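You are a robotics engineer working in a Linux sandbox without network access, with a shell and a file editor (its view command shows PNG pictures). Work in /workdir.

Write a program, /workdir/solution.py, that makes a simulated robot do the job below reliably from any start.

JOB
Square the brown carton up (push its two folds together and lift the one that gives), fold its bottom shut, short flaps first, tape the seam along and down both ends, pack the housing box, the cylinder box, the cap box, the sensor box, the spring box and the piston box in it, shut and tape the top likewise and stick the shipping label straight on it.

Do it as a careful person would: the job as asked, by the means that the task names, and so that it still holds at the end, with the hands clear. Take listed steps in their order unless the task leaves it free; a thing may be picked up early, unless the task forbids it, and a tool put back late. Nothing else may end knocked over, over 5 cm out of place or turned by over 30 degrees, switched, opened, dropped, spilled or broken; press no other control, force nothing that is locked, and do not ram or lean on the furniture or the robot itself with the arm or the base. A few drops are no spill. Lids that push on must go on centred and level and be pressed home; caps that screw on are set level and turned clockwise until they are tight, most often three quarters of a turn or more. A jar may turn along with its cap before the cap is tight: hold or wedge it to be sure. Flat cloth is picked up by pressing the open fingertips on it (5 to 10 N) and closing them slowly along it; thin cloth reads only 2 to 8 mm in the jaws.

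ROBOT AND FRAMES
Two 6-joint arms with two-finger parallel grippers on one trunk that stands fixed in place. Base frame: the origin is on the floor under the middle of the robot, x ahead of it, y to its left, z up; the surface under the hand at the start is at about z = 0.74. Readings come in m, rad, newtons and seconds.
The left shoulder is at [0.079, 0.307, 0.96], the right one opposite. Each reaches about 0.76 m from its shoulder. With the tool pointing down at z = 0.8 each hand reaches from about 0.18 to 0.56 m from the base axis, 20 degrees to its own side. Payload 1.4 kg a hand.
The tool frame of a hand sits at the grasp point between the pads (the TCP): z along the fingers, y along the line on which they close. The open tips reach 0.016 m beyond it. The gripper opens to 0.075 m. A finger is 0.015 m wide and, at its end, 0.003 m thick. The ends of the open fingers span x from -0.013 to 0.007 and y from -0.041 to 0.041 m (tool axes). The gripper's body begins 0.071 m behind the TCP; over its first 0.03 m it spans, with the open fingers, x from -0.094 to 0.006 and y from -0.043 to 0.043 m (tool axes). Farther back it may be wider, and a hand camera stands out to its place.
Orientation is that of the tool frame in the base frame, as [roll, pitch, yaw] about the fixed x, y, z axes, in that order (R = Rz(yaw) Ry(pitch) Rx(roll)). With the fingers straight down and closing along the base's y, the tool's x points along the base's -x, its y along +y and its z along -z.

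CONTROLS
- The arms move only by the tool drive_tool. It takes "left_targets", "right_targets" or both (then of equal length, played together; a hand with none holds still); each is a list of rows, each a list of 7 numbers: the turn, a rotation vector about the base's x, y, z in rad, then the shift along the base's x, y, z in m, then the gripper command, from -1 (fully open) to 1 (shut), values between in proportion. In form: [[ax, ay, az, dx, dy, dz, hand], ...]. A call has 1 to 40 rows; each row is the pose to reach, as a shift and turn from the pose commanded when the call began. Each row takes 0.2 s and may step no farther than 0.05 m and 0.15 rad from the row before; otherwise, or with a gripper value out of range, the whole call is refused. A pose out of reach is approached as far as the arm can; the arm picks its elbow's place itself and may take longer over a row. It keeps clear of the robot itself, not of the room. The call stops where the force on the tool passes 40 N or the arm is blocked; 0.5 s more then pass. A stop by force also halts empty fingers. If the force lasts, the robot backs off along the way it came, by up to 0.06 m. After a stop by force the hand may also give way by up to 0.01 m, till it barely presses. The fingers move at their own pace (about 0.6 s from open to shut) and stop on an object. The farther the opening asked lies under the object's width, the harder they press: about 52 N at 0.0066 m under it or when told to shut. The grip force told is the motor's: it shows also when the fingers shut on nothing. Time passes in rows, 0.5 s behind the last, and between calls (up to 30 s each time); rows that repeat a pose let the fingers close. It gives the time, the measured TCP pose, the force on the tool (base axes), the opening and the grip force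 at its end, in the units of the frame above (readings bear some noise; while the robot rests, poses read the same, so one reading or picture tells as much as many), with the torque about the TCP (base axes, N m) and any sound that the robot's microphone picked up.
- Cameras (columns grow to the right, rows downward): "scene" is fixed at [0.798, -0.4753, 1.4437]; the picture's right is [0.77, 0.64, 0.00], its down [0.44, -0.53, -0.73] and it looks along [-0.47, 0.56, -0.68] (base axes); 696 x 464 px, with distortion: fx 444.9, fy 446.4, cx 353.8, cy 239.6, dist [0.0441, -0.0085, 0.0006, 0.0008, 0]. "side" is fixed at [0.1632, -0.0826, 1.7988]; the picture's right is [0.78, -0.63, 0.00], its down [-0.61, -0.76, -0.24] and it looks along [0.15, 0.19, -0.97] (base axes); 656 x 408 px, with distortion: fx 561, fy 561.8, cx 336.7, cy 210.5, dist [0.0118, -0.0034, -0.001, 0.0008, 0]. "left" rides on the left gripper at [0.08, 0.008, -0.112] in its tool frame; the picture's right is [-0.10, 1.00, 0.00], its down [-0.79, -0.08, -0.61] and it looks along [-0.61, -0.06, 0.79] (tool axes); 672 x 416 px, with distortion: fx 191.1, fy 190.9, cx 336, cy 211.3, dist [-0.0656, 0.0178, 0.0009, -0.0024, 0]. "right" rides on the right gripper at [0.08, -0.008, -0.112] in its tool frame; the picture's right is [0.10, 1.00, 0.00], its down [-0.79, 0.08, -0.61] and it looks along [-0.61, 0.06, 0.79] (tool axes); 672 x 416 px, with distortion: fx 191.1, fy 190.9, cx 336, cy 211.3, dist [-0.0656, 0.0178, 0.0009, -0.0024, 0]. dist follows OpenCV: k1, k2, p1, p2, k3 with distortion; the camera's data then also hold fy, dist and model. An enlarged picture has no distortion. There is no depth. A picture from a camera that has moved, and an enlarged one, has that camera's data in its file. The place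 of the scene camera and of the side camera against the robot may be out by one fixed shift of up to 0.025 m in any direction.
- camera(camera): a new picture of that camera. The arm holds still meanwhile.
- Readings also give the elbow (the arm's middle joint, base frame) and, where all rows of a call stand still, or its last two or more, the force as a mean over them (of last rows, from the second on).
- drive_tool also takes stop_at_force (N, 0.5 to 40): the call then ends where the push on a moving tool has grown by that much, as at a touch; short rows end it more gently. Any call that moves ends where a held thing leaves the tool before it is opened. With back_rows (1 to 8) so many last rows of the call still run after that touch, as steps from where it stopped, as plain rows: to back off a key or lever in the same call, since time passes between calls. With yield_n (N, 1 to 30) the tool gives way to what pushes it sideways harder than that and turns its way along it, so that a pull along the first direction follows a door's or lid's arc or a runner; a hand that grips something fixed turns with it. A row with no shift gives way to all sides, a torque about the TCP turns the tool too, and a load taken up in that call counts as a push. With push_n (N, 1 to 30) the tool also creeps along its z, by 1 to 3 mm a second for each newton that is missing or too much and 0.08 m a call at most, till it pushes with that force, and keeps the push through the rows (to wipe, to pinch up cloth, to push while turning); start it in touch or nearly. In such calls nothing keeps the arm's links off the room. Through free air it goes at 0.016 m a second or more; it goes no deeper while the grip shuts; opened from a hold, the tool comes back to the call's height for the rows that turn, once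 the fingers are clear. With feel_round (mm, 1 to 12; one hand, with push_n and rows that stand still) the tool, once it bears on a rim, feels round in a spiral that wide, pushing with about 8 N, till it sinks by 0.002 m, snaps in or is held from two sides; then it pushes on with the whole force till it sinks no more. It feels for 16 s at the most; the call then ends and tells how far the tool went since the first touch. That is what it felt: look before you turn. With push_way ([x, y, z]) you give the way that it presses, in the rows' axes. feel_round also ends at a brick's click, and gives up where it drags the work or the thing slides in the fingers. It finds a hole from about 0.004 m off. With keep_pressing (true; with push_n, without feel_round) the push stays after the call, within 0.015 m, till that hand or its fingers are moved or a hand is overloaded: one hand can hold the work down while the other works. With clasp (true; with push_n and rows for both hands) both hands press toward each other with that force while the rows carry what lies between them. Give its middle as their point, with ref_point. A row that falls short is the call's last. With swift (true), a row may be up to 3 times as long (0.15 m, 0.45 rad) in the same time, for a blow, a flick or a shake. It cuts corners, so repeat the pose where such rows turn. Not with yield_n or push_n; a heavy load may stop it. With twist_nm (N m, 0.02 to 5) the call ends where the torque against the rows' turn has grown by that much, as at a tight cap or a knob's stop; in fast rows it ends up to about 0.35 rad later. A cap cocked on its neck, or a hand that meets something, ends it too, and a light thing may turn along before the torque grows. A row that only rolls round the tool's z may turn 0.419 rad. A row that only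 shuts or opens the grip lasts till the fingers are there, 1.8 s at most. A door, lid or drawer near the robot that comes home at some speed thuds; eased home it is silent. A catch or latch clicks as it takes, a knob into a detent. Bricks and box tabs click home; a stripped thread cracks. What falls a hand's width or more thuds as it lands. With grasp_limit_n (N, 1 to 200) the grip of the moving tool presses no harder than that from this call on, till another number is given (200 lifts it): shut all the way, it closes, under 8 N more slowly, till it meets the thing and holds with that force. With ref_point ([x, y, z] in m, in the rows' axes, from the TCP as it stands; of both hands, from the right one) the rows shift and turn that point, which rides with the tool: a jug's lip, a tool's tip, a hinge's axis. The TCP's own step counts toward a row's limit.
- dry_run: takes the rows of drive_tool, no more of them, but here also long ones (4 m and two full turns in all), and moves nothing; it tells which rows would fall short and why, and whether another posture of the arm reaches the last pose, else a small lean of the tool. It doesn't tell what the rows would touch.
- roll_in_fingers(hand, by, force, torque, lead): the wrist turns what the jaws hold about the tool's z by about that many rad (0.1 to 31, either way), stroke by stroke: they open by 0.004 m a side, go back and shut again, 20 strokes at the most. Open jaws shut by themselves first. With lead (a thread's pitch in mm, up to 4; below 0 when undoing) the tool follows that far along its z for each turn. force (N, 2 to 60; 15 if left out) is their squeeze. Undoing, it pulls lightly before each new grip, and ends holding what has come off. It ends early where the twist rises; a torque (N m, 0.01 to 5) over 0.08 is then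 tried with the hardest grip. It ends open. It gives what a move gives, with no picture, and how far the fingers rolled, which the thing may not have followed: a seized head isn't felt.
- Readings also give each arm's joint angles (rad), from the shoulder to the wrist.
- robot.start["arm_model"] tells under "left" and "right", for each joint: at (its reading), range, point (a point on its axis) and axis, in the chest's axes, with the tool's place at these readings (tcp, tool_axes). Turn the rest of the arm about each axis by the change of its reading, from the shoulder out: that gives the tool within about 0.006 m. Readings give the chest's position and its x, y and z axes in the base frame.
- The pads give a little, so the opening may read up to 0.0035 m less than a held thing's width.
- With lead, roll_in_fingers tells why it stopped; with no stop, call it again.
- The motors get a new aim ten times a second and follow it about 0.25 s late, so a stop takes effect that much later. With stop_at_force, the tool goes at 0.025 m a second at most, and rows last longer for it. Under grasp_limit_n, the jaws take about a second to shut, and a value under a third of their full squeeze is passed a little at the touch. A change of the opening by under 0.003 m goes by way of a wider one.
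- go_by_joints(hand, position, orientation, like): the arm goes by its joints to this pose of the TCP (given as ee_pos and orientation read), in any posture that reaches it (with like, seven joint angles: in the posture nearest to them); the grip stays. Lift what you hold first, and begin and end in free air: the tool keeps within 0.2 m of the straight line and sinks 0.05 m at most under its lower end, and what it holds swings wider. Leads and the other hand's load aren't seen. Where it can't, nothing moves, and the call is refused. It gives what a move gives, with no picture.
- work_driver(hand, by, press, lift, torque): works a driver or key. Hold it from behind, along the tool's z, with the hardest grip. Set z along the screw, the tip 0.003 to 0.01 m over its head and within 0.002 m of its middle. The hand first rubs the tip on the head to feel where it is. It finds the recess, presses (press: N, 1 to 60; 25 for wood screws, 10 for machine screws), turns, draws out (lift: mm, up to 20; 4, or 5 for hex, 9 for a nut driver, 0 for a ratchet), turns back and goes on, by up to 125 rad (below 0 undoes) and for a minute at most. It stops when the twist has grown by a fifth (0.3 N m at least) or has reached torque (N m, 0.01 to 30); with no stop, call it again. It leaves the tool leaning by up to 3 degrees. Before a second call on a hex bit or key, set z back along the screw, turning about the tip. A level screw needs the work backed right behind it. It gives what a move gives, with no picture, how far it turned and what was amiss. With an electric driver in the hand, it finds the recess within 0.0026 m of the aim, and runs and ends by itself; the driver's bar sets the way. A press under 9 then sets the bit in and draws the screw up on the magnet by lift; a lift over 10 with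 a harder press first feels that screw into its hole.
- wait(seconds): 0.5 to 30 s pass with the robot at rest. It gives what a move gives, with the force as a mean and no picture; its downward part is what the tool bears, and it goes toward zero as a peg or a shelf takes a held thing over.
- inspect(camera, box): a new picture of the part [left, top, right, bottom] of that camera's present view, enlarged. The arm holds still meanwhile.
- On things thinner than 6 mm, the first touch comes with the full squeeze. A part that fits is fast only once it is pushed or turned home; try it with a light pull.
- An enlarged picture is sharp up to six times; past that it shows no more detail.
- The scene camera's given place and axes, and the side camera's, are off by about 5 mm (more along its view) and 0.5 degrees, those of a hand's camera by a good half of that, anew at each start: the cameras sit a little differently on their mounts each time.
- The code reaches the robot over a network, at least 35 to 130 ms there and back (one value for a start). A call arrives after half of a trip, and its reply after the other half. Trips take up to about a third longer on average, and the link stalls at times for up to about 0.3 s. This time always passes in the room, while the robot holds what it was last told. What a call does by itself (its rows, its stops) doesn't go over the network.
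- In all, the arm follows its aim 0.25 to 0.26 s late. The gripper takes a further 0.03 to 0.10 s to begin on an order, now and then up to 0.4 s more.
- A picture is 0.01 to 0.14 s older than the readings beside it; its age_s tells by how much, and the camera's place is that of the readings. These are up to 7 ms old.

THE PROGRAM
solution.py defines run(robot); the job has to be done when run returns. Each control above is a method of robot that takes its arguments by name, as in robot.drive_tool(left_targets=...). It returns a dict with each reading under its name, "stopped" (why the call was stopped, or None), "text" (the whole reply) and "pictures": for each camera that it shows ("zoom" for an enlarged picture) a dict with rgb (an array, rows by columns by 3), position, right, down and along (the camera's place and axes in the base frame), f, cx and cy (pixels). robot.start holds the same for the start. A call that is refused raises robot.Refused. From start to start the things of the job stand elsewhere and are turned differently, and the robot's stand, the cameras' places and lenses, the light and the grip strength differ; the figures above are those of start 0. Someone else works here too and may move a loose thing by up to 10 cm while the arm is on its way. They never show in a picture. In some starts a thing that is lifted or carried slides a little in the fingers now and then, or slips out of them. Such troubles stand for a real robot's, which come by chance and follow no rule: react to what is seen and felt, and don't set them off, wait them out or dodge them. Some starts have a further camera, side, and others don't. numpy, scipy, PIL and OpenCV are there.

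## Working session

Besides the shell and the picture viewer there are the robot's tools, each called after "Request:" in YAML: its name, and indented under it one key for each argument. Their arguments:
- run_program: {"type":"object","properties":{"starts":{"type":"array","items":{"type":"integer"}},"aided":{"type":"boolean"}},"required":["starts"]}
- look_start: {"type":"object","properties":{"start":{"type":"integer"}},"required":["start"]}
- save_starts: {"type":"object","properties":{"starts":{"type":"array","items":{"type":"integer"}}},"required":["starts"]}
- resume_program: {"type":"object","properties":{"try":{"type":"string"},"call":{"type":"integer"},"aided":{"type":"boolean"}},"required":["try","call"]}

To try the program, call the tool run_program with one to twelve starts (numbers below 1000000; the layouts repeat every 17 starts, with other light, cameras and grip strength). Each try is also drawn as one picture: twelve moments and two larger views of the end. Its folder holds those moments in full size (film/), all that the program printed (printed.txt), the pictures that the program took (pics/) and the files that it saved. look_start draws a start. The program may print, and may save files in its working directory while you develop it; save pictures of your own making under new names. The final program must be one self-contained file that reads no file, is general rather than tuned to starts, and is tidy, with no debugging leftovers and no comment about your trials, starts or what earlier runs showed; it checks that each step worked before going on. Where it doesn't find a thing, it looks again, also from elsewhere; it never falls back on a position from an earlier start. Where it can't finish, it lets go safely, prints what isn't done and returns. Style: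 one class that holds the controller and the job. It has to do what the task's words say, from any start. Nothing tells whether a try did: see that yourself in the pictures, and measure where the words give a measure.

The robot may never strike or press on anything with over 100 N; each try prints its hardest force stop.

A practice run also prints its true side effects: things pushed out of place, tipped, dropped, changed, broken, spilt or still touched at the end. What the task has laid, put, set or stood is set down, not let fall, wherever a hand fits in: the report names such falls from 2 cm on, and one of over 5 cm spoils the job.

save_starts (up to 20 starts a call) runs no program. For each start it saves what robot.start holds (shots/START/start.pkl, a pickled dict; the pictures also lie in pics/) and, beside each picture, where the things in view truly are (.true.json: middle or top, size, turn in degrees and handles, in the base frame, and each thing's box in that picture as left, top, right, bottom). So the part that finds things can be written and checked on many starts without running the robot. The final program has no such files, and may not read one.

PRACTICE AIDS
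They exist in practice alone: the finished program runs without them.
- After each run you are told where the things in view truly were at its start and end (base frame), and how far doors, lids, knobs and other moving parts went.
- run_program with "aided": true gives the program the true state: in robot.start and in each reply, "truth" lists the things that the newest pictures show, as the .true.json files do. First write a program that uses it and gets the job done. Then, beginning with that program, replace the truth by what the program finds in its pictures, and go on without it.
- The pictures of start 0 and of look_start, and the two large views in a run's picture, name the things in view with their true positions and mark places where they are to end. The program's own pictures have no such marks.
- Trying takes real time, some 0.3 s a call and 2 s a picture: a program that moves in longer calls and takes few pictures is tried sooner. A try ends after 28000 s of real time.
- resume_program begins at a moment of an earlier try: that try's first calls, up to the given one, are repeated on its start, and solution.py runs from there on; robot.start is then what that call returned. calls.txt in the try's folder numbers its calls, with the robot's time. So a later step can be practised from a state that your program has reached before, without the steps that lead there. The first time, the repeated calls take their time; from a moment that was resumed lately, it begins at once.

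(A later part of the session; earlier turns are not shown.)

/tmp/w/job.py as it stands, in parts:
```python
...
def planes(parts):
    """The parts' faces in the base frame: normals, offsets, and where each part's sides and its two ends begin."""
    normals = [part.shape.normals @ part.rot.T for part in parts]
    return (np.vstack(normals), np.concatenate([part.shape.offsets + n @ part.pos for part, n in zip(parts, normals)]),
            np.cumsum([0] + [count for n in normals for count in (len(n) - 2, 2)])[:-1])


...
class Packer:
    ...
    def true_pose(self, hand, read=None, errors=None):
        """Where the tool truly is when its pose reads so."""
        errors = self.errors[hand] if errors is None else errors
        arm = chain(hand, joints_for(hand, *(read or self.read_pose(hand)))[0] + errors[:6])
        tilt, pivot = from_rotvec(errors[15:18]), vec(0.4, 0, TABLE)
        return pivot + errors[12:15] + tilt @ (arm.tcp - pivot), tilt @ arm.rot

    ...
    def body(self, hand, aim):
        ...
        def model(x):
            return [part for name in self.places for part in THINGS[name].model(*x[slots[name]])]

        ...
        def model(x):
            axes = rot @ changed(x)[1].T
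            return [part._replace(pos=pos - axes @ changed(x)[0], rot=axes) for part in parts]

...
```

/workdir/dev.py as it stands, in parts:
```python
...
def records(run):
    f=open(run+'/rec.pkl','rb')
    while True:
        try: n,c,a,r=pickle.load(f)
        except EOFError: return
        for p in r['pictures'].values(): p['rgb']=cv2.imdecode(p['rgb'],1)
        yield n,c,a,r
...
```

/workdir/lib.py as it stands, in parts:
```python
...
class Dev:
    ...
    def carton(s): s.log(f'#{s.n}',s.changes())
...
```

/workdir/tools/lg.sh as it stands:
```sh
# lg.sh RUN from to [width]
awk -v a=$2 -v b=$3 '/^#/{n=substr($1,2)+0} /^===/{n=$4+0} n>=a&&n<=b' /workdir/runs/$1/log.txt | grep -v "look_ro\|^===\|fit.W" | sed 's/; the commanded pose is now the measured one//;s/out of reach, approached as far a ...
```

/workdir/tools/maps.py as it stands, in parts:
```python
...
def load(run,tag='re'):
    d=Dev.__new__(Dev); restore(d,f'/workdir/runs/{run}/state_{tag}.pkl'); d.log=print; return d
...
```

```bash
cd /workdir; sed -n 255,372p src/f_core.py
```

```text
        sites = [(0.15, site[0], 0.65), (-0.4, site[1], 0.4), (-160, site[2], 30)] if roaming else []
        low, best, high = np.reshape(sum((list(recipe.choices) for recipe in recipes), sites), (-1, 3)).T
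        liked = 1 + np.clip((best - low) / (high - low), 0.02, 0.98)

        @lru_cache(None)
        def judge(index, place, choice):
            steps = recipes[index].steps(*choice)
            return steps, self.margins(at_site(place, steps), solids)

        def outcome(shares):
            values = iter(low + (shares - 1) * (high - low))
            place = vec(*islice(values, 3)) if roaming else site
            judged = [judge(index, tuple(place), tuple(islice(values, len(recipe.choices))))
                      for index, recipe in enumerate(recipes)]
            margins = sum((margins for _, margins in judged), [])
            if roaming:
                margins += footing(place) * 4 + [footing(on_way)[0] + EASE
                                                 for on_way in np.linspace(roaming.site, place, 6)[1:-1]]
            lack = np.maximum(1 - np.array(margins) / EASE, 0)
            return Plan(min(margins), place, [steps for steps, _ in judged],
                        np.r_[lack * (1 + np.minimum(lack, 3)), 0.7 * (shares - liked)])

        def cost(shares):
            return np.linalg.norm(outcome(shares).costs)

        if len(liked) == 0 or cost(liked) == 0:
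            return outcome(liked)
        chance, starts = np.random.default_rng(0), [liked]
        spread = np.where(np.arange(len(liked)) < len(sites), 1, 6)
        for _ in range(6000 if roaming else 12):
            shares = np.clip(liked + chance.normal(0.1, 0.15, len(liked)), 1.02, 1.98)
            shares[:len(sites)] = chance.uniform(1, 2, len(sites))
            if len(starts) < 120 and (not roaming or min(footing(low + (shares - 1) * (high - low))) > 0):
                starts.append(shares)
        starts.sort(key=cost)
        found = starts[0]
        for index in range(7 if roaming else 2):
            nearby = np.clip(found + chance.normal(0, 0.02, (30, len(liked))) * spread, 1.02, 1.98)
            start = starts[index] if index < min(len(starts), 4) else min(nearby, key=cost)
            found = min(found, optimize.least_squares(lambda x: outcome(x).costs, start, bounds=(1, 2), diff_step=0.002,
                                                      x_scale=0.03 * spread, ftol=0.003, max_nfev=18).x, key=cost)
            if cost(found) < 1 + 0.25 * index:
                break
        return outcome(found)

    # ------------------------------------------------------------ looking

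    def camera_pose(self, view, errors):
        pos, rot = view["given"]
        if view["camera"] not in HANDS:
            return pos + errors[:3], from_rotvec(errors[3:]) @ rot
        (read_pos, read_rot), (true_pos, true_rot) = view["read"], self.true_pose(view["camera"], view["read"], errors)
        return (true_pos + true_rot @ (read_rot.T @ (pos - read_pos) + errors[6:9]),
                true_rot @ from_rotvec(errors[9:12]) @ read_rot.T @ rot)

    def optics(self, camera, picture):
        view = {"camera": camera, "read": camera in HANDS and self.read_pose(camera), "maps": {},
                "given": (vec(*picture["position"]), frame(vec(*picture["along"]), x=vec(*picture["right"]))),
                "focal": vec(picture["f"], picture.get("fy", picture["f"])),
                "middle": vec(picture["cx"], picture["cy"]), "dist": vec(*picture.get("dist", np.zeros(5)))}
        view["pose"] = self.camera_pose(view, self.errors[camera])
        return view

    def develop(self, camera, picture):
        """A picture with its optics, its colours freed of the cast, and a mask of the robot's arms."""
        view = self.optics(camera, picture)
        view["rgb"] = cv2.GaussianBlur(np.asarray(picture["rgb"], np.float32), (0, 0), 0.7)
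        logs = np.log(view["rgb"] + 4)
        tone = np.dstack([logs[..., 0] - logs[..., 1], logs[..., 2] - logs[..., 1], logs.mean(2)])
        if camera not in self.casts:
            self.casts[camera] = colour_cast(view, tone)
        view["tone"] = tone - self.casts[camera]
        height, width = tone.shape[:2]
        grid = np.stack(np.meshgrid(np.arange(2, width, 4), np.arange(2, height, 4)), -1)
        ways, hidden = rays(view, grid), False
        for hand in HANDS:
            balls = np.vstack(self.body(hand, Aim(*self.true_pose(hand), self.opening(hand)))[:2])
            offsets, radii = balls[:, :3] - view["pose"][0], balls[:, 3] + (0.003 if hand == camera else 0.01)
            tangents = (offsets ** 2).sum(1) - radii ** 2
            hidden |= (ways @ offsets[tangents > 0.003].T > np.sqrt(tangents[tangents > 0.003])).any(1)
        if view["pose"][0][0] < 0.2:
            hidden |= first_hits(view["pose"][0], ways, [BEAM])[1] == 0
        view["free"] = cv2.resize(1 - hidden.reshape(grid.shape[:2]).astype(np.float32), (width, height))
        return view

    def look(self, camera):
        return self.develop(camera, self.call("camera", camera=camera)["pictures"][camera])

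    def watch(self, point, radius):
        """Enlarged views of a place from the fixed cameras."""
        views = []
        for camera in sorted(set(self.cameras) - set(HANDS)):
            optics = self.optics(camera, self.cameras[camera])
            half = radius * optics["focal"] / np.linalg.norm(point - optics["pose"][0])
            size = np.shape(self.cameras[camera]["rgb"])[1::-1]
            box = np.clip(project(optics, point) + [-half, half], 0, size).astype(int)
            if (box[1] - box[0] > 0.8 * half).all():
                reply = self.call("inspect", camera=camera, box=box.ravel().tolist())
                views.append(self.develop(camera, reply["pictures"]["zoom"]))
        return views

    def find(self, name, views, region, least=0.45):
        """Seeks a thing within a region of FLOOR: its place, or None, and how well the views bear it out."""
        thing, others = THINGS[name], self.obstacles([name, "board"])
        best, merit = None, 0
        for middle in patches(mosaic(views, thing.colour, thing.height) * region, thing.width, region, thing.patches):
            near = best_views(views, vec(*middle, TABLE + thing.height), 0.02 + 0.7 * thing.width, 5)
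            for view in near[:3]:
                rough = search([view], thing.model, middle, 0.015 + thing.width / 3, thing.yaws, others[1:],
                               0.004 + thing.width / 30)
                for _, *guess in rough[rough[:, 0] > max(merit, 0.15)][:2]:
                    place, _, share = fit([view], lambda x: thing.model(*x), guess, PLACE_DOUBT,
                                          (0.012, 0.007, 0.004), others[1:])
                    if share > least and gap(np.array([[*place[:2], TABLE + 0.02, 0.015]]), planes(others)) > 0:
                        support = share * np.mean([search([each], thing.model, place[:2], 0.008, place[2:], others[1:],
                                                          0.004)[0, 0] for each in near])
                        best, merit = (place, support) if support > merit else (best, merit)
        return best, merit
```

```bash
cd /workdir; grep -n "def taking_gun" -A62 src/e_moves.py; grep -n "GUN_" src/a_geom.py src/d_aims.py src/e_moves.py | head -30
```

```text
339:def taking_gun(grasp=GUN_GRASP):
340-    return Recipe(partial(taking, "right", holding(GUN_LOAD, grasp, *resting_gun("gun")), 0.022),
341-                  [(0.044, 0.058, 0.06)])
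342-
343-
344-def handle_grasps(stance):
345-    """Ways to hold the handle of a gun that rests in this stance."""
346-    return [(vec(x, -0.0175, 0), resting_gun(stance)[1].T @ leaning(along, 0, way * X))
347-            for x, along, way in ((-0.05, 20, 1), (-0.05, 0, 1), (-0.065, -20, 1), (-0.08, 30, -1), (-0.095, 8, -1))]
348-
349-
350-def fetching_gun(stance, grasp):
351-    """Takes up a gun that has fallen; it lines up with the leaning fingers as it rises."""
352-    def steps(lean):
353-        pos, rot = resting_gun(stance)
354-        held = holding(GUN_LOAD, grasp, pos + rot @ grasp[0], turn(X, lean) @ rot, grasp[0])
355-        above, beside, shut, *lift = taking("right", held, np.abs(rot[1]) @ (0, 0.022, 0.031), 0.06)
356-        return [above, beside, shut._replace(grips=None), *lift]
357-
358-    return Recipe(steps, [(-28, 0, 28)])
359-
360-
361-def tipping_gun(stance, grasp):
362-    """Sets the gun down past its balance, so that it comes to rest in the next stance, unless it is in its own."""
363-    def steps(tipped, *place):
364-        held = holding(GUN_LOAD, grasp, *resting_gun(stance, tipped))
365-        free = held._replace(opening=0.065, load=NO_LOAD)
366-        clear = shifted(free, -0.05 * free.rot[:, 2])
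367-        return at_site(place, [Step(right=shifted(held, 0.07 * Z)), Step(right=held, pace=0.006, hold=1),
368-                               Step(right=free, hold=4), Step(right=clear, pace=0.005),
369-                               Step(right=shifted(clear, 0.09 * Z))])
370-
371-    tipped = {"gun": 0, "gun on hub": 76}.get(stance, 52)
372-    return Recipe(steps, [(tipped - 6, tipped, tipped + 6), (-0.04, 0, 0.04), (-0.03, 0, 0.1), (-30, 0, 30)])
373-
374-
375-TAPING_SITE = vec(0.45, -0.05, -37)
376-LEG = 0.055
377-
378-
379-def taping(centre, grasp=GUN_GRASP):
380-    """Rolls tape up the right end, along the seam and down the left end, and cuts it off.
381-
382-    The left hand holds the flaps till the tape does, and then backs the carton from beside the seam.
383-    """
384-    def steps(hold_x, hold_along, skew, back_x, back_y, back_along, back_away, back_yaw):
385-        def roll(x, z, tilt, along=0, up=0, **how):
386-            rot = turn(Z, skew * np.interp(tilt, (62, 88), (1, 0))) @ turn(Y, tilt) @ turn(X, 90)
387-            aim = holding(GUN_LOAD, grasp, vec(x, 0.003, centre + FACE + z), rot, ROLLER, vec(along, 0, up))
388-            return Step(right=aim, **{"pace": 0.006, **how})
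389-
390-        def back(y, along=0):
391-            return touching(vec(back_x, y, centre + FACE + 0.002), leaning(back_along, back_away, heading(back_yaw)),
392-                            0, vec(along, 0, -15))
393-
394-        hold, out, radius = holding_down(centre, hold_x, hold_along, 18), END + ROLLER_RADIUS, ROLLER_RADIUS
395-        beside, behind = back(0.058), back(back_y)
396-        return [roll(out + 0.03, 0.03, 80, left=shifted(hold, 0.04 * Z)), Step(hold, pace=0.01),
397-                roll(out + 0.018, 0.003 - LEG, 88, pace=0.02, exact=True),
398-                roll(out, 0.003 - LEG, 88, -7, hold=2, left=hold._replace(force=hold.force + 2.5 * X)),
399-                roll(out, -0.017, 88, -6.5, 0.5, exact=True),
400-                roll(out, -0.008, 88, -1.2, 0.5, left=hold), roll(out - 0.003, 0.017, 88, -1, 0.5),
401-                roll(END - 0.007, radius + 0.01, 88, -0.5, hold=1), roll(END - 0.012, radius, 88, -0.5, -7),
src/e_moves.py:317:GUN_GRASP = vec(-0.045, -0.0175, -0.003), leaning(30, 0, X)
src/e_moves.py:318:GUN_LOAD = Load("gun", np.array([
src/e_moves.py:339:def taking_gun(grasp=GUN_GRASP):
src/e_moves.py:340:    return Recipe(partial(taking, "right", holding(GUN_LOAD, grasp, *resting_gun("gun")), 0.022),
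src/e_moves.py:354:        held = holding(GUN_LOAD, grasp, pos + rot @ grasp[0], turn(X, lean) @ rot, grasp[0])
src/e_moves.py:364:        held = holding(GUN_LOAD, grasp, *resting_gun(stance, tipped))
src/e_moves.py:379:def taping(centre, grasp=GUN_GRASP):
src/e_moves.py:387:            aim = holding(GUN_LOAD, grasp, vec(x, 0.003, centre + FACE + z), rot, ROLLER, vec(along, 0, up))
```

```bash
cd /workdir; for d in runs/09[2-9]_* runs/10[01]_*; do echo -n "${d#runs/} "; grep -m1 'gun\[-\?[0-9]* -\?[0-9]* [0-9]* ' $d/log.txt | cut -c1-110 || echo; done 2>/dev/null | head -60; cat /tmp/b4.py | head -40; cat tools/pl.py
```

```text
092_start101 #162 take R op21.7 gun[278 -401 771 -99 3]
092_start106 #161 take RF[-1 0 4] op22.0 gun[368 -488 771 -89 2]
092_start109 092_start85 #159 take R op22.1 gun[240 -441 774 -89 8]
092_start88 #139 take R op22.0 gun[390 -425 771 -97 3]
092_start95 #133 take R op22.2 gun[304 -348 770 -76 1]
092_start97 #141 take Re[1 1 3] op21.9 carton[348 -68 861 -41 90] gun[414 -372 770 -93 2]
092_start98 #53 approac R gun[392 -367 769 -87 0]
093_start101 #431 take R op22.0 gun[274 -404 771 -95 3]
094_start103 #159 take R op21.8 gun[388 -499 770 -82 2]
094_start107 #129 take R op22.1 gun[435 -467 770 -80 1]
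094_start108 #157 take Re[0 1 3] op21.9 gun[384 -522 770 -108 1]
094_start111 #157 take R op21.7 gun[337 -426 771 -81 3]
094_start115 #78 let_go LF[4 0 -2] R gun[406 -362 769 -96 0]
094_start116 #213 take RF[2 1 -6] op21.8 gun[428 -418 837 -97 2]
094_start117 #167 approac R gun[397 -520 769 -77 0]
094_start126 #160 take RF[-6 1 -5] op22.1 gun[480 -547 834 -104 2]
095_start7 #50 take RF[0 -1 -6] op21.7 gun[480 -545 836 -105 0]
095_start9 #50 take RF[0 0 -6] op21.7 gun[336 -423 841 -81 0]
096_start5 #49 take RF[0 0 -5] op21.8 gun[434 -462 840 -78 23]
096_start7 #50 take RF[2 0 -4] op22.1 gun[481 -545 837 -104 0]
096_start9 097_start119 #156 take R op21.9 gun[239 -440 771 -89 2]
097_start123 097_start127 #212 take R op22.0 gun[396 -539 771 -97 3]
097_start128 #139 take R op21.8 gun[338 -426 771 -81 3]
097_start130 #141 take RF[1 0 4] op21.5 gun[398 -507 771 -90 3]
097_start131 #143 take Re[1 1 3] op21.6 gun[414 -371 769 -92 1]
097_start132 #54 approac RF[6 -2 -1] gun[408 -361 769 -100 0]
097_start143 #159 take RF[-2 0 -6] op21.8 gun[480 -545 833 -104 2]
098_start123 099_start128 100_start122 #146 take Re[-1 0 4]F[-2 -1 4] op21.9 gun[390 -424 771 -97 3]
100_start133 #159 take RF[-3 0 -6] op21.8 gun[429 -416 837 -96 2]
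100_start134 #159 take R op21.7 gun[406 -520 770 -87 2]
100_start135 #129 take R op21.9 gun[277 -402 771 -101 3]
100_start140 #158 take R op22.0 gun[368 -488 769 -89 0]
100_start145 #129 take R op21.8 gun[336 -425 772 -81 5]
100_start148 #141 take Re[1 1 4] op21.8 gun[413 -371 769 -93 1]
100_start149 #90 approac L gun[406 -362 769 -97 0]
101_start121 101_start124 #143 take RF[-1 1 5] op21.7 gun[433 -468 770 -81 2]
101_start125 #157 take Re[1 0 4] op22.1 gun[384 -523 769 -109 1]
101_start129 #141 take R op21.6 gun[303 -348 770 -75 1]
101_start136 #157 take R op21.8 gun[238 -438 770 -90 1]
101_start137 #153 take R op21.7 gun[387 -499 770 -83 2]
101_start150 #156 take Re[0 0 3] op21.9 gun[427 -418 770 -98 1]
101_start157 #189 take R op22.0 gun[370 -487 770 -89 1]
import sys; sys.path.insert(0,'/workdir/tools')
from pl import *
R=['100_start140','100_start135','100_start149','100_start134','100_start148','100_start122','097_start119','097_start127']
def f(run):
    d=load(run,'tuck_bottom'); c=d.carton.centre()[2]
    s,o=P(d,[shutting_bottom(),taping(c),ROLL_DOWN,ROLL_OVER,towing(c)],TAPING_SITE,roaming=d.carton,reserved=[d.room_for_gun()])
    d=load(run,'tuck_top'); c=d.carton.centre()[2]
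    s,o2=P(d,[shutting_top(),taping(c),labelling(PINCHES[1]),towing(c)],TAPING_SITE,roaming=d.carton,reserved=[d.room_for_gun()])
    return run[9:]+' '+o.split(')')[0]+') '+o.split('|')[1]+' || '+o2.split(')')[0]+') '+o2.split('|')[1]+' was '+' '.join(re.findall(r'plan shuttin taping.* (m\S+ \[.*?\])',open(f'/workdir/runs/{run}/log.txt').read()))
for o in Pool(2).imap(f,R): print(o,flush=True)
import sys; sys.path.insert(0,'/workdir/tools')
from maps import *
from multiprocessing import Pool
def get(s):
    d=load(RUNS[s]); d.carton=flat_carton(*d.places['carton']); return d
def spy(r,o):
    def f(*a): o[:]=a; return r.steps(*a)
    return Recipe(f,r.choices)
def P(d,rs,site,**k):
    os_=[[] for r in rs]; t=time.time(); m,s,pl,co=d.plan([spy(r,o) for r,o in zip(rs,os_)],site,**k); parts=planes(d.obstacles(k.get('without',('carton',)))); w=[]
    for i,st in enumerate(pl):
        lab=[f'{i}.{j}{h[0]}{x}' for j,q in enumerate(st) for h in aims_of(q) for x in 'jc']; w+=zip(d.margins(at_site(s,st),parts),lab)
    if k.get('roaming'): w+=zip(d.footing(rim_balls(k['roaming']),parts,s),('things','room','edge'))
    return s,f"{m*1e3:.0f} c{np.linalg.norm(co):.1f} {min(w)[1]} ({s[0]:.2f},{s[1]:.2f},{s[2]:.0f}) "+'|'.join(' '.join(f'{x*(1e3 if c[2]<1 and c[0]>-1 else 1):.0f}' for x,c in zip(o,r.choices)) for o,r in zip(os_,rs))+f' {time.time()-t:.0f}s'
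def allof(f):
    S=[int(a) for a in sys.argv[1:]] or [s for s in sorted(RUNS) if s!=2]
    for s,o in zip(S,Pool(2).imap(f,S)): print(s,o,flush=True)
def detail(d,r,site,lim=.006,without=('carton',)):
    st=at_site(site,d.plan([r],site,without).steps[0]); sol=planes(d.obstacles(without)); B={}
    for i,s in enumerate(st):
        B.update({h:d.body(h,a) for h,a in aims_of(s).items()})
        for h,a in aims_of(s).items():
            b=B[h]; o=B.get(OTHER[h]); real=np.vstack([b.hand,b.links]); n=len(b.told_hand)-2
            if min(b.room*.1,d.clearance(b,o,sol))>lim: continue
            G={'j':b.room*.1,'sol':gap(real,sol),'room':(on_floor(d.room,real)-1.55*real[:,3]).min()}
            for nm,S in(('beam',STAND),('pole',planes([POLE]))):
                for k,X_ in dict(f=b.hand[:n-7],w=b.hand[n-7:n-4],c=b.hand[n-4:n],load=b.hand[n:-2],m=b.hand[-2:],tf=b.told_hand[:-9],tw=b.told_hand[-9:-6],tc=b.told_hand[-6:-2],l=b.links[-3:]).items():
                    if len(X_): G[nm+'-'+k]=gap(X_,S)-(.028 if k in('tf','tw','tc','l','m') else .012)
            if o: G.update(real=apart(real,np.vstack([o.hand,o.links]))-.01,told=apart(*(np.vstack([q.told_hand,q.hand[-2:]]) for q in(b,o)))-.013,ll=apart(b.links,o.links)-.05,lt=apart(b.links,o.told_hand)-.05,tl=apart(b.told_hand,o.links)-.05)
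            print(i,h[0],' '.join(f'{k}:{v*1e3:.0f}' for k,v in G.items() if v<lim))
```

```bash
cd /workdir; sh tools/lg.sh 101_start157 285 310 200; sed -n 300,338p src/e_moves.py; grep -n "def watching" -A32 src/e_moves.py
```

```text
#291 perform LF[-4 6 1] R 
#292 perform LF[-1 6 1] 
#293 perform Le[5 -3 6]F[-5 4 -3] Re[-5 3 -1] carton[454 -97 952 -43 154]
#294 perform L RF[-9 2 0] carton[457 -89 895 -45 180] rbf=95 lbf=94
#296 approac Re[159 24 -149]F[-7 2 -4]  !! stopped in row 3 (right hand): the force on the tool passed its limit at 40 N (the readings are from after the stop)
FAIL lay_down RuntimeError('stopped in row 3 (right hand): the force on the tool passed its limit at 40 N (the readings are from after the stop)') lay_down:1995 perform:1926 see:1869 approach:1900
#297 let_go L Re[2 -1 15]F[5 1 0] 
   fit4 0.60 [460 -90 -45] c91 [1 -1 2 1] err[0 0 0 -1]
   fit4 0.55 [432 -119 -45] c89 [81 98 95 100] err[-27 -30 42 0]
   fit4 0.72 [460 -90 -44] c91 [2 -1 2 0] err[-1 0 0 0]
    return Recipe(steps, [(64, 70, 76), (15, 28, 45), (-5, 3, 13), (0, 10, 28), (0.035, 0.065, 0.09), (-60, -40, -20)]
                  + NEAR_CHOICES)


def shutting_again(centre, bent):
    """Presses down long flaps that have sprung back, the far one to this angle."""
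    def steps(along, *right):
        far = partial(holding_down, centre, -0.072, along, tilt=-14, opening=0.012)
        near = partial(on_near_flap, centre, *right)
        return [Step(shifted(far(0, 15), 0.02 * Z), near(-25, 0, 0.03)), Step(far(0, bent - 15), near(-20), 0.015),
                *(Step(far(force, angle), near(0, 2), 0.008) for force, angle in np.linspace((3, bent), (12, 90), 4)),
                *pressing_shut(centre, along, near)]

    return Recipe(steps, [(15, 30, 55)] + NEAR_CHOICES)


# A grasp is the pose of the tool in the frame of what it holds.
GUN_GRASP = vec(-0.045, -0.0175, -0.003), leaning(30, 0, X)
GUN_LOAD = Load("gun", np.array([
    *((x, -0.0175, 0, 0.016) for x in (-0.135, -0.11, -0.085)), (0.12, -0.038, 0, 0.028),
    *((*vec(0.035, 0.0095, 0) + 0.028 * heading(angle), 0.028) for angle in range(0, 360, 60))]), 4.3, 0.01 * X)


def holding(load, grasp, point, rot, at=ZERO, force=ZERO):
    """The aim that gives a held thing this turn and brings its point `at` to the given point."""
    pos, back = -grasp[1].T @ grasp[0], grasp[1].T
    return touching(point, rot @ grasp[1], 0, force, pos + back @ at,
                    load=load._replace(balls=placed(load.balls, pos, back), centre=pos + back @ load.centre))


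def taking(hand, held, width, opening):
    """Steps that take up a thing of this width; `held` is the aim that holds it where it lies."""
    empty = held._replace(load=NO_LOAD._replace(squeeze=held.load.squeeze), opening=opening)
    return [Step(**{hand: aim}, **how) for aim, how in (
        (shifted(empty, 0.07 * Z), {}), (empty, {"pace": 0.012, "hold": 1}),
        (empty._replace(opening=0), {"hold": 6, "grips": width}), (shifted(held, 0.006 * Z), {"pace": 0.005}),
        (shifted(held, 0.07 * Z), {"pace": 0.015, "grips": width}))]


9:def watching(height, yaw, hands):
10-    """Each hand turns its camera to the end of the carton on its own side."""
11-    def steps(*choice):
12-        aims = {}
13-        for hand, (around, above, distance, roll) in zip(hands, np.reshape(choice, (-1, 4))):
14-            back = SIDE[hand] * cos(above) * heading(around) + sin(above) * Z
15-            rot = frame(-back, x=Z) @ turn(Z, -SIDE[hand] * roll) @ turn(Y, 10)
16-            aims[hand] = touching(height * Z + distance * back, rot, WIDE, at=EYE)
17-        return [Step(**aims)]
18-
19-    return Recipe(steps, [choice for hand in hands for choice in (
20-        (-120, np.clip(-90 - 20 * SIDE[hand] - yaw, -55, 55), 120), (25, 42, 55), (0.3, 0.38, 0.48), (-20, 70, 120))])
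21-
22-
23-def carrying(take, give, shift, friction=0.0):
24-    """Takes hold as one recipe says, goes to another site and lets go as another says, backwards."""
25-    def steps(*choice):
26-        first, last = take.steps(*choice), give.steps(*choice)
27-        way = first[-1:]
28-        for share in np.linspace(0, 1, 4 + int(abs(shift[2]) / 15))[1:]:
29-            aims = {hand: blend(aim, getattr(last[-1], hand), share) for hand, aim in aims_of(first[-1]).items()}
30-            for hand, aim in aims_of(*at_site(share * shift, [Step(**aims)])).items():
31-                aims[hand] = aim._replace(force=aim.force + friction * unit(aim.pos - getattr(way[-1], hand).pos))
32-            way.append(Step(**aims, pace=0.01, hold=2 * int(share)))
33-        return first + way[1:] + at_site(shift, [later._replace(**aims_of(step), grips=None)
34-                                                 for step, later in zip(last[::-1], last[-1:] + last[::-1])])
35-
36-    return Recipe(steps, take.choices)
37-
38-
39-def pressing():
40-    """Both hands press on the flat carton, so that it slides along with them."""
41-    def steps(*choice):
```

```bash
cd /workdir; grep -n "def rolling" -A42 src/e_moves.py | head -70; mkdir -p /tmp/w; cd /tmp/w; cat > /tmp/c1.py <<'E'
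import sys; sys.path.insert(0,'/workdir/tools')
from pl import *
d=load('101_start157','recover307')
for n,c,a,r in records('/workdir/runs/101_start157'):
    if 293<=n<=298:
        print(n,c,r['time_s'],r['right_ee_pos'],np.round(r['right_joint angles'],2),r['right_force'],r['stopped'])
        if c=='drive_tool':
            for h in HANDS:
                if h+'_targets' in a: T=np.array(a[h+'_targets']); print('  ',h,len(T),np.round(T[:4],3).tolist() if n==296 else np.round(T[-1],3))
        if n==296: print(r['text'])
        d.readings=r; b=d.body('right',Aim(*d.true_pose('right'),0))
        for nm in list(d.places):
            parts=d.carton.parts() if nm=='carton' else THINGS[nm].model(*d.places[nm])
            g=gap(np.vstack(b[:2]),planes(parts))
            if g<.04: print('    gap',nm,round(g*1e3))
        print('    table',gap(np.vstack(b[:2]),planes([TABLE_TOP])),'stand',gap(np.vstack(b[:2]),STAND))
    if n>298: break
E
python3 /tmp/c1.py
```

```text
94:def rolling(depth, height, near, above, middle=0.0):
95-    """Clasps the ends off centre and lifts, so that the carton tips a quarter turn away from the robot.
96-
97-    `depth` and `height` are the carton's half sizes; the clasp is `near` and `above` from its middle.
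98-    """
99-    start, apex, end = (clasping(vec(0, middle + y, TABLE + z)) for y, z in (
100-        (-near, height + above), (above, np.hypot(depth + near, height + above) + 0.012), (above, depth + near)))
101-
102-    def steps(*leans):
103-        high, beside, _, down = end.steps(*leans)
104-        return [*start.steps(*leans), apex.steps(*leans)[-1]._replace(hold=4), down._replace(hold=3),
105-                beside._replace(pace=0.01),
106-                Step(*(shifted(aim, vec(0.01 * side, 0, -0.05)) for side, aim in zip((-1, 1), high)))]
107-
108-    return Recipe(steps, start.choices)
109-
110-
111-OFF_MIDDLE = (RIM - FACE) / 2
112-ROLL_DOWN = rolling(FLANK, RIM - OFF_MIDDLE, 0.055, 0.05)
113-ROLL_OVER = rolling(RIM - OFF_MIDDLE, FLANK, 0.009, 0.006, middle=-OFF_MIDDLE)
114-
115-
116-def pinching(corner):
117-    """Both hands pinch the upright short flaps of the tube."""
118-    def steps(*leans):
119-        def both(height, opening, **how):
120-            return Step(*(Aim(vec(side * (END - CARD / 2), 0, TABLE + RIM + SHORT_HINGE + FLAP + height),
121-                              turn(Z, corner - 90) @ leaning(0, lean, -Y), opening)
122-                          for side, lean in zip((-1, 1), leans)), **how)
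123-
124-        return [both(0.035, 0.04), both(-0.013, 0.04, pace=0.015), both(-0.013, 0, hold=4, grips=CARD),
125-                both(-0.009, 0)]
126-
127-    return Recipe(steps, [(0, 15, 45), (0, 15, 45)])
128-
129-
130-TUCKING_SITE = vec(0.39, 0, -75)
131-
132-
133-def tucking(centre, deepest):
134-    """The open fingertips bend both short flaps inward, far past level, because they spring back."""
135-    def on_flap(side, lean, angle, force, up):
136-        inward, radius = -side * X, np.interp(angle, (30, 110, 150), (0.062, 0.04, 0.05))
293 drive_tool 928.6 [0.548, -0.1625, 0.9493] [ 0.03  0.81  0.    1.02  0.96  0.6  -0.52] [0.5, -3.1, -1.7] None
   left 40 [-0.159 -0.107  0.008  0.096  0.051  0.107  1.   ]
   right 40 [0.089 0.143 0.03  0.042 0.109 0.071 1.   ]
    table 0.205 stand 0.02499999999999994
294 drive_tool 935.6 [0.5873, -0.1994, 0.9429] [-0.04  1.14  0.    0.41  1.31  0.6  -0.65] [-9.1, 1.8, 0.2] None
   left 32 [ 0.138  0.116 -0.013 -0.059  0.057 -0.046  1.   ]
   right 32 [-0.081 -0.147 -0.041  0.066 -0.064 -0.015  1.   ]
    table 0.205 stand 0.02499999999999994
295 drive_tool 944.3 [0.5849, -0.1997, 0.9342] [-0.04  1.14  0.    0.45  1.3   0.6  -0.65] [-19.4, 3.2, -5.9] None
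   left 40 [-0.549  0.434 -0.548  0.102  0.071  0.035 -1.   ]
    table 0.20347774725958725 stand 0.02499999999999994
296 drive_tool 945.4 [0.5816, -0.2047, 0.9072] [-0.05  1.19  0.    0.45  1.3   0.61 -0.61] [-6.7, 1.8, -4.1] stopped in row 3 (right hand): the force on the tool passed its limit at 40 N (the readings are from after the stop); the commanded pose is now the measured one
   right 28 [[-0.005, 0.039, -0.036, -0.003, -0.006, 0.004, -1.0], [-0.003, 0.079, -0.065, -0.006, -0.012, 0.005, -1.0], [-0.001, 0.12, -0.094, -0.01, -0.017, 0.006, -1.0], [0.001, 0.161, -0.124, -0.014, -0.022, 0.007, -1.0]]
time_s: 945.4
left_ee_pos: [0.4474, 0.1223, 0.9731]
left_orientation: [-2.323, -0.44, -2.672]
left_force: [0.8, -0.3, -0.3]
left_wrist_torque: [-0.01, -0.02, -0.06]
left_opening: 0.0751
left_grip_force: 0.1
left_joint angles: [0.072, 0.525, 0.0, 1.522, 0.894, 0.682, 0.831]
left_elbow: [0.2114, 0.2859, 1.1863]
right_ee_pos: [0.5816, -0.2047, 0.9072]
right_orientation: [2.37, 0.674, -2.758]
right_force: [-6.7, 1.8, -4.1]
right_wrist_torque: [0.01, 0.01, -0.01]
right_opening: 0.0461
right_grip_force: 0.1
right_joint angles: [-0.051, 1.192, 0.0, 0.45, 1.302, 0.609, -0.613]
right_elbow: [0.3246, -0.3113, 1.0587]
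right joints allow a turn about the tool's z of: [0.175, -1.396]
chest position: [-0.0002, -0.0, 0.96]
chest axes: [[1.0, -0.0001, 0.0], [0.0001, 1.0, 0.0], [0.0, 0.0, 1.0]]
stops so far: 1, the hardest at 40 N
stopped in row 3 (right hand): the force on the tool passed its limit at 40 N (the readings are from after the stop); the commanded pose is now the measured one
    table 0.1800523800656475 stand 0.02499999999999994
297 drive_tool 948.2 [0.5833, -0.2054, 0.9222] [-0.05  1.16  0.    0.45  1.3   0.61 -0.61] [4.6, 0.6, 0.5] None
   left 11 [-0.01  -0.01   0.    -0.005  0.039  0.051 -1.   ]
   right 11 [-0.003 -0.001 -0.005  0.    -0.002  0.001 -0.443]
    table 0.19455915590588457 stand 0.02499999999999994
298 drive_tool 954.4 [0.5833, -0.2054, 0.9224] [-0.05  1.16  0.    0.45  1.3   0.61 -0.61] [2.9, -1.0, 0.6] None
   left 28 [ 0.908 -0.212 -0.614 -0.19   0.2   -0.038 -1.   ]
    table 0.19475972724376112 stand 0.02499999999999994
```

```bash
cd /workdir; cat src/b_arm.py; grep -h "FAIL" runs/09[4-9]_*/log.txt runs/10[01]_*/log.txt | cut -c1-130 | sed 's/ [a-z_]*:[0-9].*//' | sort | uniq -c | sort -rn | head -50
```

```text
# ---------------------------------------------------------------- the arms

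SIDE = {"left": -1, "right": 1}
OTHER = {"left": "right", "right": "left"}
SHOULDER = {"left": vec(0.06, 0.3, 0.96), "right": vec(0.06, -0.3, 0.96)}
JOINT_RANGE = np.array([[-2.583, 3.019], [-1.536, 2.059], [0.035, 3.054],
                        [-1.536, 1.536], [0.035, 3.107], [-2.059, 2.059]])
JOINT_STIFFNESS = vec(80, 80, 80, 10, 10, 10)
JOINT_GIVE, TOOL_GIVE = 0.3, 0.115
JOINT_DRAG = vec(2.3, 6.3, 5.3, 3.5, 3.9, 4.0) / 1000
JOINT_LEVER = vec(0.4, 0.4, 0.35, 0.3, 0.3, 0.3)
UPPER_ARM, FOREARM, ELBOW_OFFSET, WRIST = 0.264, 0.245, 0.06, 0.074
WRIST_TO_TCP = vec(0.0441, 0, 0.1663)
TIP = vec(0, 0, 0.016)
CORNER = vec(0.007, 0, 0.016)
EYE = vec(0.08, 0, -0.112)
WIDE = 0.075
FINGERTIP = vec(0.004, 0.0399, 0.0124)

Chain = namedtuple("Chain", "tcp rot points axes")


def chain(hand, joints):
    """Forward kinematics: the tool's pose, and a point on each joint's axis with that axis."""
    side = SIDE[hand]
    out = vec(np.cos(joints[0]), side * np.sin(joints[0]), 0)
    across = vec(-out[1], out[0], 0)
    upper, fore, wrist = (np.sin(a) * out + np.cos(a) * Z for a in np.cumsum(joints[1:4]))
    shoulder = SHOULDER[hand] + 0.02 * out
    elbow = shoulder + UPPER_ARM * upper
    pitch = elbow + ELBOW_OFFSET * cross(fore, across) + FOREARM * fore
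    yaw = pitch + WRIST * wrist
    under = cross(across, wrist)
    z = np.sin(joints[4]) * wrist + side * np.cos(joints[4]) * across
    x = np.cos(joints[5]) * under + side * np.sin(joints[5]) * cross(z, under)
    rot = np.column_stack([x, cross(z, x), z])
    return Chain(yaw + rot @ WRIST_TO_TCP, rot,
                 np.array([SHOULDER[hand], shoulder, elbow, pitch, yaw, yaw]),
                 np.array([side * Z, across, across, across, side * under, side * z]))


def joint_room(joints):
    return min((joints - JOINT_RANGE[:, 0]).min(), (JOINT_RANGE[:, 1] - joints).min())


def joints_for(hand, pos, rot):
    """Inverse kinematics: the joint angles, and their room to the nearest limit in radians."""
    side = SIDE[hand]
    wrist = pos - rot @ WRIST_TO_TCP - SHOULDER[hand]
    swing = np.arctan2(wrist[1], wrist[0])
    out = vec(np.cos(swing), np.sin(swing), 0)
    z = rot[:, 2]
    lateral = np.arcsin(np.clip(z[1] * out[0] - z[0] * out[1], -1, 1))
    pitch = np.arctan2(-z[2], z @ out)
    pitch += 2 * np.pi * (pitch < -1.5)
    ahead = np.hypot(wrist[0], wrist[1]) - 0.02 - WRIST * np.cos(pitch)
    up = wrist[2] + WRIST * np.sin(pitch)
    fore, span = np.hypot(FOREARM, ELBOW_OFFSET), np.hypot(ahead, up)
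    bend = np.arccos(np.clip((span ** 2 - UPPER_ARM ** 2 - fore ** 2) / (2 * UPPER_ARM * fore), -1, 1))
    lift = np.arctan2(ahead, up) - np.arctan2(fore * np.sin(bend), UPPER_ARM + fore * np.cos(bend))
    elbow = bend + np.arctan2(ELBOW_OFFSET, FOREARM)
    under = -np.sin(pitch) * out - np.cos(pitch) * Z
    roll = np.arctan2(cross(under, rot[:, 0]) @ z, under @ rot[:, 0])
    joints = vec(side * swing, lift, elbow, pitch - lift - elbow + np.pi / 2,
                 np.pi / 2 - side * lateral, side * roll)
    return joints, min(joint_room(joints), 8 * (UPPER_ARM + fore - span))


@lru_cache(None)
def hand_balls(opening):
    """The hand as balls (x, y, z, radius) in the tool frame; the last four are its camera."""
    balls = []
    for side in (1, -1):
        for x, z, r in ((0.003, 0.012, 0.004), (-0.005, 0.012, 0.004), (0.002, 0.001, 0.006),
                        (-0.013, 0.002, 0.006), (0, -0.013, 0.008), (-0.024, -0.011, 0.008),
                        (-0.003, -0.031, 0.011), (-0.022, -0.03, 0.011), (-0.04, -0.028, 0.01),
                        (-0.005, -0.056, 0.014), (-0.03, -0.055, 0.014), (-0.055, -0.05, 0.014),
                        (-0.079, -0.058, 0.014)):
            balls.append((x, side * (opening / 2 + r - 0.002), z, r))
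        balls += [(x, side * 0.026, -0.084, 0.018) for x in (-0.01, -0.033, -0.056, -0.079)]
    balls += [(-0.01, 0, -0.084, 0.018), (-0.079, 0, -0.088, 0.018)]
    balls += [(-0.044, 0, z, 0.034) for z in (-0.11, -0.138, -0.166)]
    balls += [(0.005, 0, -0.122, 0.01), (0.03, 0, -0.122, 0.01), (0.055, 0, -0.122, 0.01), (0.086, 0, -0.12, 0.019)]
    return np.array(balls)


def placed(balls, pos, rot):
    return np.column_stack([balls[:, :3] @ rot.T + pos, balls[:, 3]])


def link_balls(arm):
    """Upper arm, forearm and wrist as balls in the base frame; the last two are a motor that juts out."""
    _, shoulder, elbow, pitch, yaw, _ = arm.points
    fore = from_rotvec(arm.axes[1] * np.arctan2(ELBOW_OFFSET, FOREARM)) @ unit(pitch - elbow)
    shares, motor = np.arange(9)[:, None] / 8, cross(unit(yaw - pitch), arm.axes[3])
    centres = np.vstack([shoulder + shares * (elbow - shoulder), pitch - (1 - shares) * FOREARM * fore,
                         (pitch + yaw) / 2, yaw, yaw + 0.035 * motor, yaw + 0.07 * motor])
    return np.column_stack([centres, np.full(len(centres), 0.035)])


def apart(balls, others):
    return (cdist(balls[:, :3], others[:, :3]) - balls[:, 3:] - others[:, 3]).min()


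     10 FAIL seal-bottom RuntimeError('something holds the right hand back')
      6 FAIL square_up RuntimeError('the carton did not open')
      6 FAIL recover RuntimeError('the carton is not as it should be')
      5 FAIL seal-top RuntimeError('the tape has a gap')
      5 FAIL seal-top RuntimeError('the right hand cannot reach where it should')
      5 FAIL pack-sensor RuntimeError('the left hand does not hold what it should')
      5 FAIL pack-piston RuntimeError('the piston is not where it was')
      5 FAIL lay_label RuntimeError('the label is out of reach')
      5 FAIL lay_label RuntimeError('the label does not hang in the fingers as it should')
      4 FAIL seal-bottom RuntimeError('there is no room to work')
      4 FAIL seal-bottom RuntimeError('the tape has a gap')
      4 FAIL seal-bottom RuntimeError('the right hand cannot reach where it should')
      4 FAIL pack-housing RuntimeError('the left hand does not hold what it should')
      3 FAIL square_up RuntimeError('there is no room to work')
      3 FAIL recover RuntimeError('the right hand cannot reach where it should')
      3 FAIL pack-cylinder RuntimeError('the left hand does not hold what it should')
      2 FAIL tuck_top RuntimeError('stopped in row 19 (left hand): the force on the tool passed its limit at 43 N (the readings are from a
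      2 FAIL seal-top RuntimeError('something holds the right hand back')
      2 FAIL seal-bottom RuntimeError('the tape gun is not to be seen')
      2 FAIL pack-cap RuntimeError('the left hand does not hold what it should')
      1 FAIL tuck_top RuntimeError('stopped in row 21 (left hand): the force on the tool passed its limit at 43 N (the readings are from a
      1 FAIL tuck_top RuntimeError('stopped in row 19 (left hand): the force on the tool passed its limit at 44 N (the readings are from a
      1 FAIL tuck_top RuntimeError('stopped in row 18 (left hand): the force on the tool passed its limit at 43 N (the readings are from a
      1 FAIL square_up RuntimeError('stopped in row 6 (right hand): the force on the tool passed its limit at 40 N (the readings are from 
      1 FAIL square_up RuntimeError('a fingertip slipped off its fold')
      1 FAIL seal-top RuntimeError('the right hand does not hold what it should')
      1 FAIL seal-top RuntimeError('stopped in row 1 (right hand): the held thing left the tool; the commanded pose is now the measured on
      1 FAIL seal-bottom RuntimeError('the right hand does not hold what it should')
      1 FAIL seal-bottom RuntimeError('the right hand does not get down to where it should')
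      1 FAIL seal-bottom RuntimeError('the gun is out of reach')
      1 FAIL seal-bottom RuntimeError('the carton has moved')
      1 FAIL seal-bottom RuntimeError('stopped in row 17 (right hand): the held thing left the tool; the commanded pose is now the measure
      1 FAIL seal-bottom RuntimeError('stopped in row 10 (right hand): the held thing left the tool; the commanded pose is now the measure
      1 FAIL recover RuntimeError('stopped in row 8 (right hand): the held thing left the tool; the commanded pose is now the measured one
      1 FAIL recover RuntimeError('stopped in row 7 (right hand): the held thing left the tool; the commanded pose is now the measured one
      1 FAIL recover RuntimeError('stopped in row 1 (left hand): the held thing left the tool; the commanded pose is now the measured one'
      1 FAIL press_label RuntimeError('the carton is not as it should be')
      1 FAIL pack-sensor RuntimeError('the sensor is not where it was')
      1 FAIL pack-housing RuntimeError('the left hand does not get down to where it should')
      1 FAIL pack-housing RuntimeError('the housing is not where it was')
      1 FAIL let_go RuntimeError('the right hand cannot reach where it should')
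      1 FAIL lay_down RuntimeError('stopped in row 3 (right hand): the force on the tool passed its limit at 40 N (the readings are from a
      1 FAIL fetch_gun RuntimeError('the tape gun is not to be seen')
      1 FAIL fetch_gun RuntimeError('stopped in row 10 (left hand): the force on the tool passed its limit at 40 N (the readings are from 
      1 FAIL <function run.<locals>.upset at 0x7faf33b3fd80> RuntimeError('there is no free way for the right hand')
      1 FAIL <function run.<locals>.upset at 0x7fa6edeb80e0> RuntimeError('there is no room to work')
```

```bash
cd /workdir; grep -h "=== press_label" runs/10[01]_*/log.txt; grep "===" runs/101_start137/log.txt; free -m
```

```text
=== press_label call 471 t=1485 real=1671 cpu=219
=== press_label call 674 t=2110 real=2496 cpu=353
=== press_label call 511 t=1813 real=2052 cpu=295
=== press_label call 687 t=2222 real=2653 cpu=383
=== press_label call 416 t=1434 real=1574 cpu=204
=== press_label call 531 t=1650 real=1895 cpu=277
=== press_label call 582 t=1852 real=2225 cpu=329
=== press_label call 589 t=1545 real=1826 cpu=242
=== press_label call 512 t=1614 real=1784 cpu=218
=== press_label call 442 t=1469 real=1700 cpu=232
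=== press_label call 421 t=1450 real=1618 cpu=208
=== press_label call 580 t=1811 real=2147 cpu=298
=== press_label call 624 t=1942 real=2312 cpu=327
=== survey call 44 t=127 real=154 cpu=17
=== square_up call 75 t=230 real=279 cpu=37
=== stand_up call 89 t=292 real=350 cpu=49
=== tuck_bottom call 125 t=417 real=490 cpu=71
=== seal-bottom call 189 t=659 real=834 cpu=123
=== lay_down call 203 t=711 real=877 cpu=128
=== turn_upright call 217 t=760 real=915 cpu=130
=== pack-housing call 242 t=844 real=990 cpu=142
=== pack-cylinder call 254 t=874 real=1018 cpu=144
=== pack-cap call 266 t=903 real=1043 cpu=145
=== pack-sensor call 278 t=932 real=1071 cpu=146
=== pack-spring call 290 t=959 real=1095 cpu=147
=== pack-piston call 302 t=988 real=1125 cpu=149
=== tuck_top call 324 t=1053 real=1184 cpu=161
=== seal-top call 393 t=1327 real=1513 cpu=204
=== lay_label call 409 t=1389 real=1567 cpu=206
=== press_label call 421 t=1450 real=1618 cpu=208
=== park-left-right call 422 t=1456 real=1622 cpu=208
               total        used        free      shared  buff/cache   available
Mem:            3984         372        2752          13        1128        3612
Swap:              0           0           0
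```

```bash
cd /workdir; cat tools/resurvey.py; cat /tmp/t2.py; grep -n "maps" src/*.py; sed -n 1,30p src/a_geom.py
```

```text
import sys; sys.path.insert(0,'/workdir'); sys.path.insert(0,'/workdir/tools')
from dev import *
from multiprocessing import Pool
class D(Dev):
    def look_round(s,postures):
        if s.V: return []
        for n,k,a,r in s.robot.it:
            if 'left_ee_pos' in r: s.readings=r
            s.note(k,a,r); s.n=n
            if k=='camera':
                s.V.append(s.develop(a['camera'],r['pictures'][a['camera']]))
                if a['camera']==[c for c in s.cameras if c not in HANDS][-1]: return list(s.V)
def prep(run):
    run=os.path.abspath(run); os.makedirs(f'/tmp/m{os.getpid()}',exist_ok=True); os.chdir(f'/tmp/m{os.getpid()}')
    d=D(Replay(run)); d.V=[]; d.rec=open(os.devnull,'wb')
    if open(run+'/log.txt').readline().startswith('no side'): d.cameras.pop('side'); d.errors.pop('side')
    return d
def one(run):
    cwd=os.getcwd(); t=time.time(); d=prep(run)
    try: d.survey(); d.compare()
    except Exception as e: d.log(repr(e) if isinstance(e,RuntimeError) else traceback.format_exc()[-300:])
    L=open('log.txt').read().strip(); E=np.array([list(map(float,m.split())) for m in re.findall(r'\[([^\]]*)\]',L)] or [[0,0,0]]); E-=np.median(E,0)
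    print(run[-12:],round(time.time()-t),L if np.abs(E).max()>5 or not L.startswith('err') else 'ok',''.join(str(min(9,int(v.get('share',0)*10))) for v in d.V),*[f3(d.errors[c][:3]*1e3,0) for c in d.errors if c not in HANDS],list(d.cameras)[3:],flush=True); os.chdir(cwd)
    if os.environ.get('T'): return np.hstack([crop(v,d.obstacles()[1:],p,.09) for n in os.environ['T'].split() for p in [vec(*d.places[n][:2],.77)] for v in best_views(d.V,p,.05,4)])
if __name__=='__main__':
    r=Pool(2).map(one,sys.argv[1:],1)
    if os.environ.get('T'): cv2.imwrite('/workdir/v/a.png',np.vstack(r))
import sys; sys.path.insert(0,'/workdir/tools')
from pl import *
from fake import dry
import cProfile,pstats
d=dry(sys.argv[1],sys.argv[2]); d.keep=lambda t:d.log(t,f'{time.process_time():.0f}'); d.stop=(sys.argv[3:] or [None])[0]
d.miss=lambda *a:np.zeros(3); d.work()
print(' | '.join(l.strip()[:400] for l in open('log.txt') if not l.startswith(('#','==='))))
src/c_vision.py:177:    if colour not in view["maps"]:
src/c_vision.py:190:        view["maps"][colour] = like.astype(np.float32)
src/c_vision.py:191:    return view["maps"][colour]
src/f_core.py:311:        view = {"camera": camera, "read": camera in HANDS and self.read_pose(camera), "maps": {},
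"""Erects a flat carton, tapes its bottom, packs six boxes, tapes the top and labels it.

Lengths are in metres, forces in newtons and angles in degrees, except for joint angles and
rotation vectors, which are in radians. A pose is a pair (position, rotation matrix).
"""
import re
from collections import Counter, namedtuple
from functools import lru_cache, partial
from itertools import islice
from typing import NamedTuple

import cv2
import numpy as np
from scipy import optimize
from scipy.spatial.distance import cdist
from scipy.spatial.transform import Rotation

X, Y, Z = np.eye(3)
ZERO = np.zeros(3)
HANDS = ("left", "right")
TABLE = 0.74
TRIES = 5


# ---------------------------------------------------------------- geometry

def vec(*values):
    return np.array(values, float)
```

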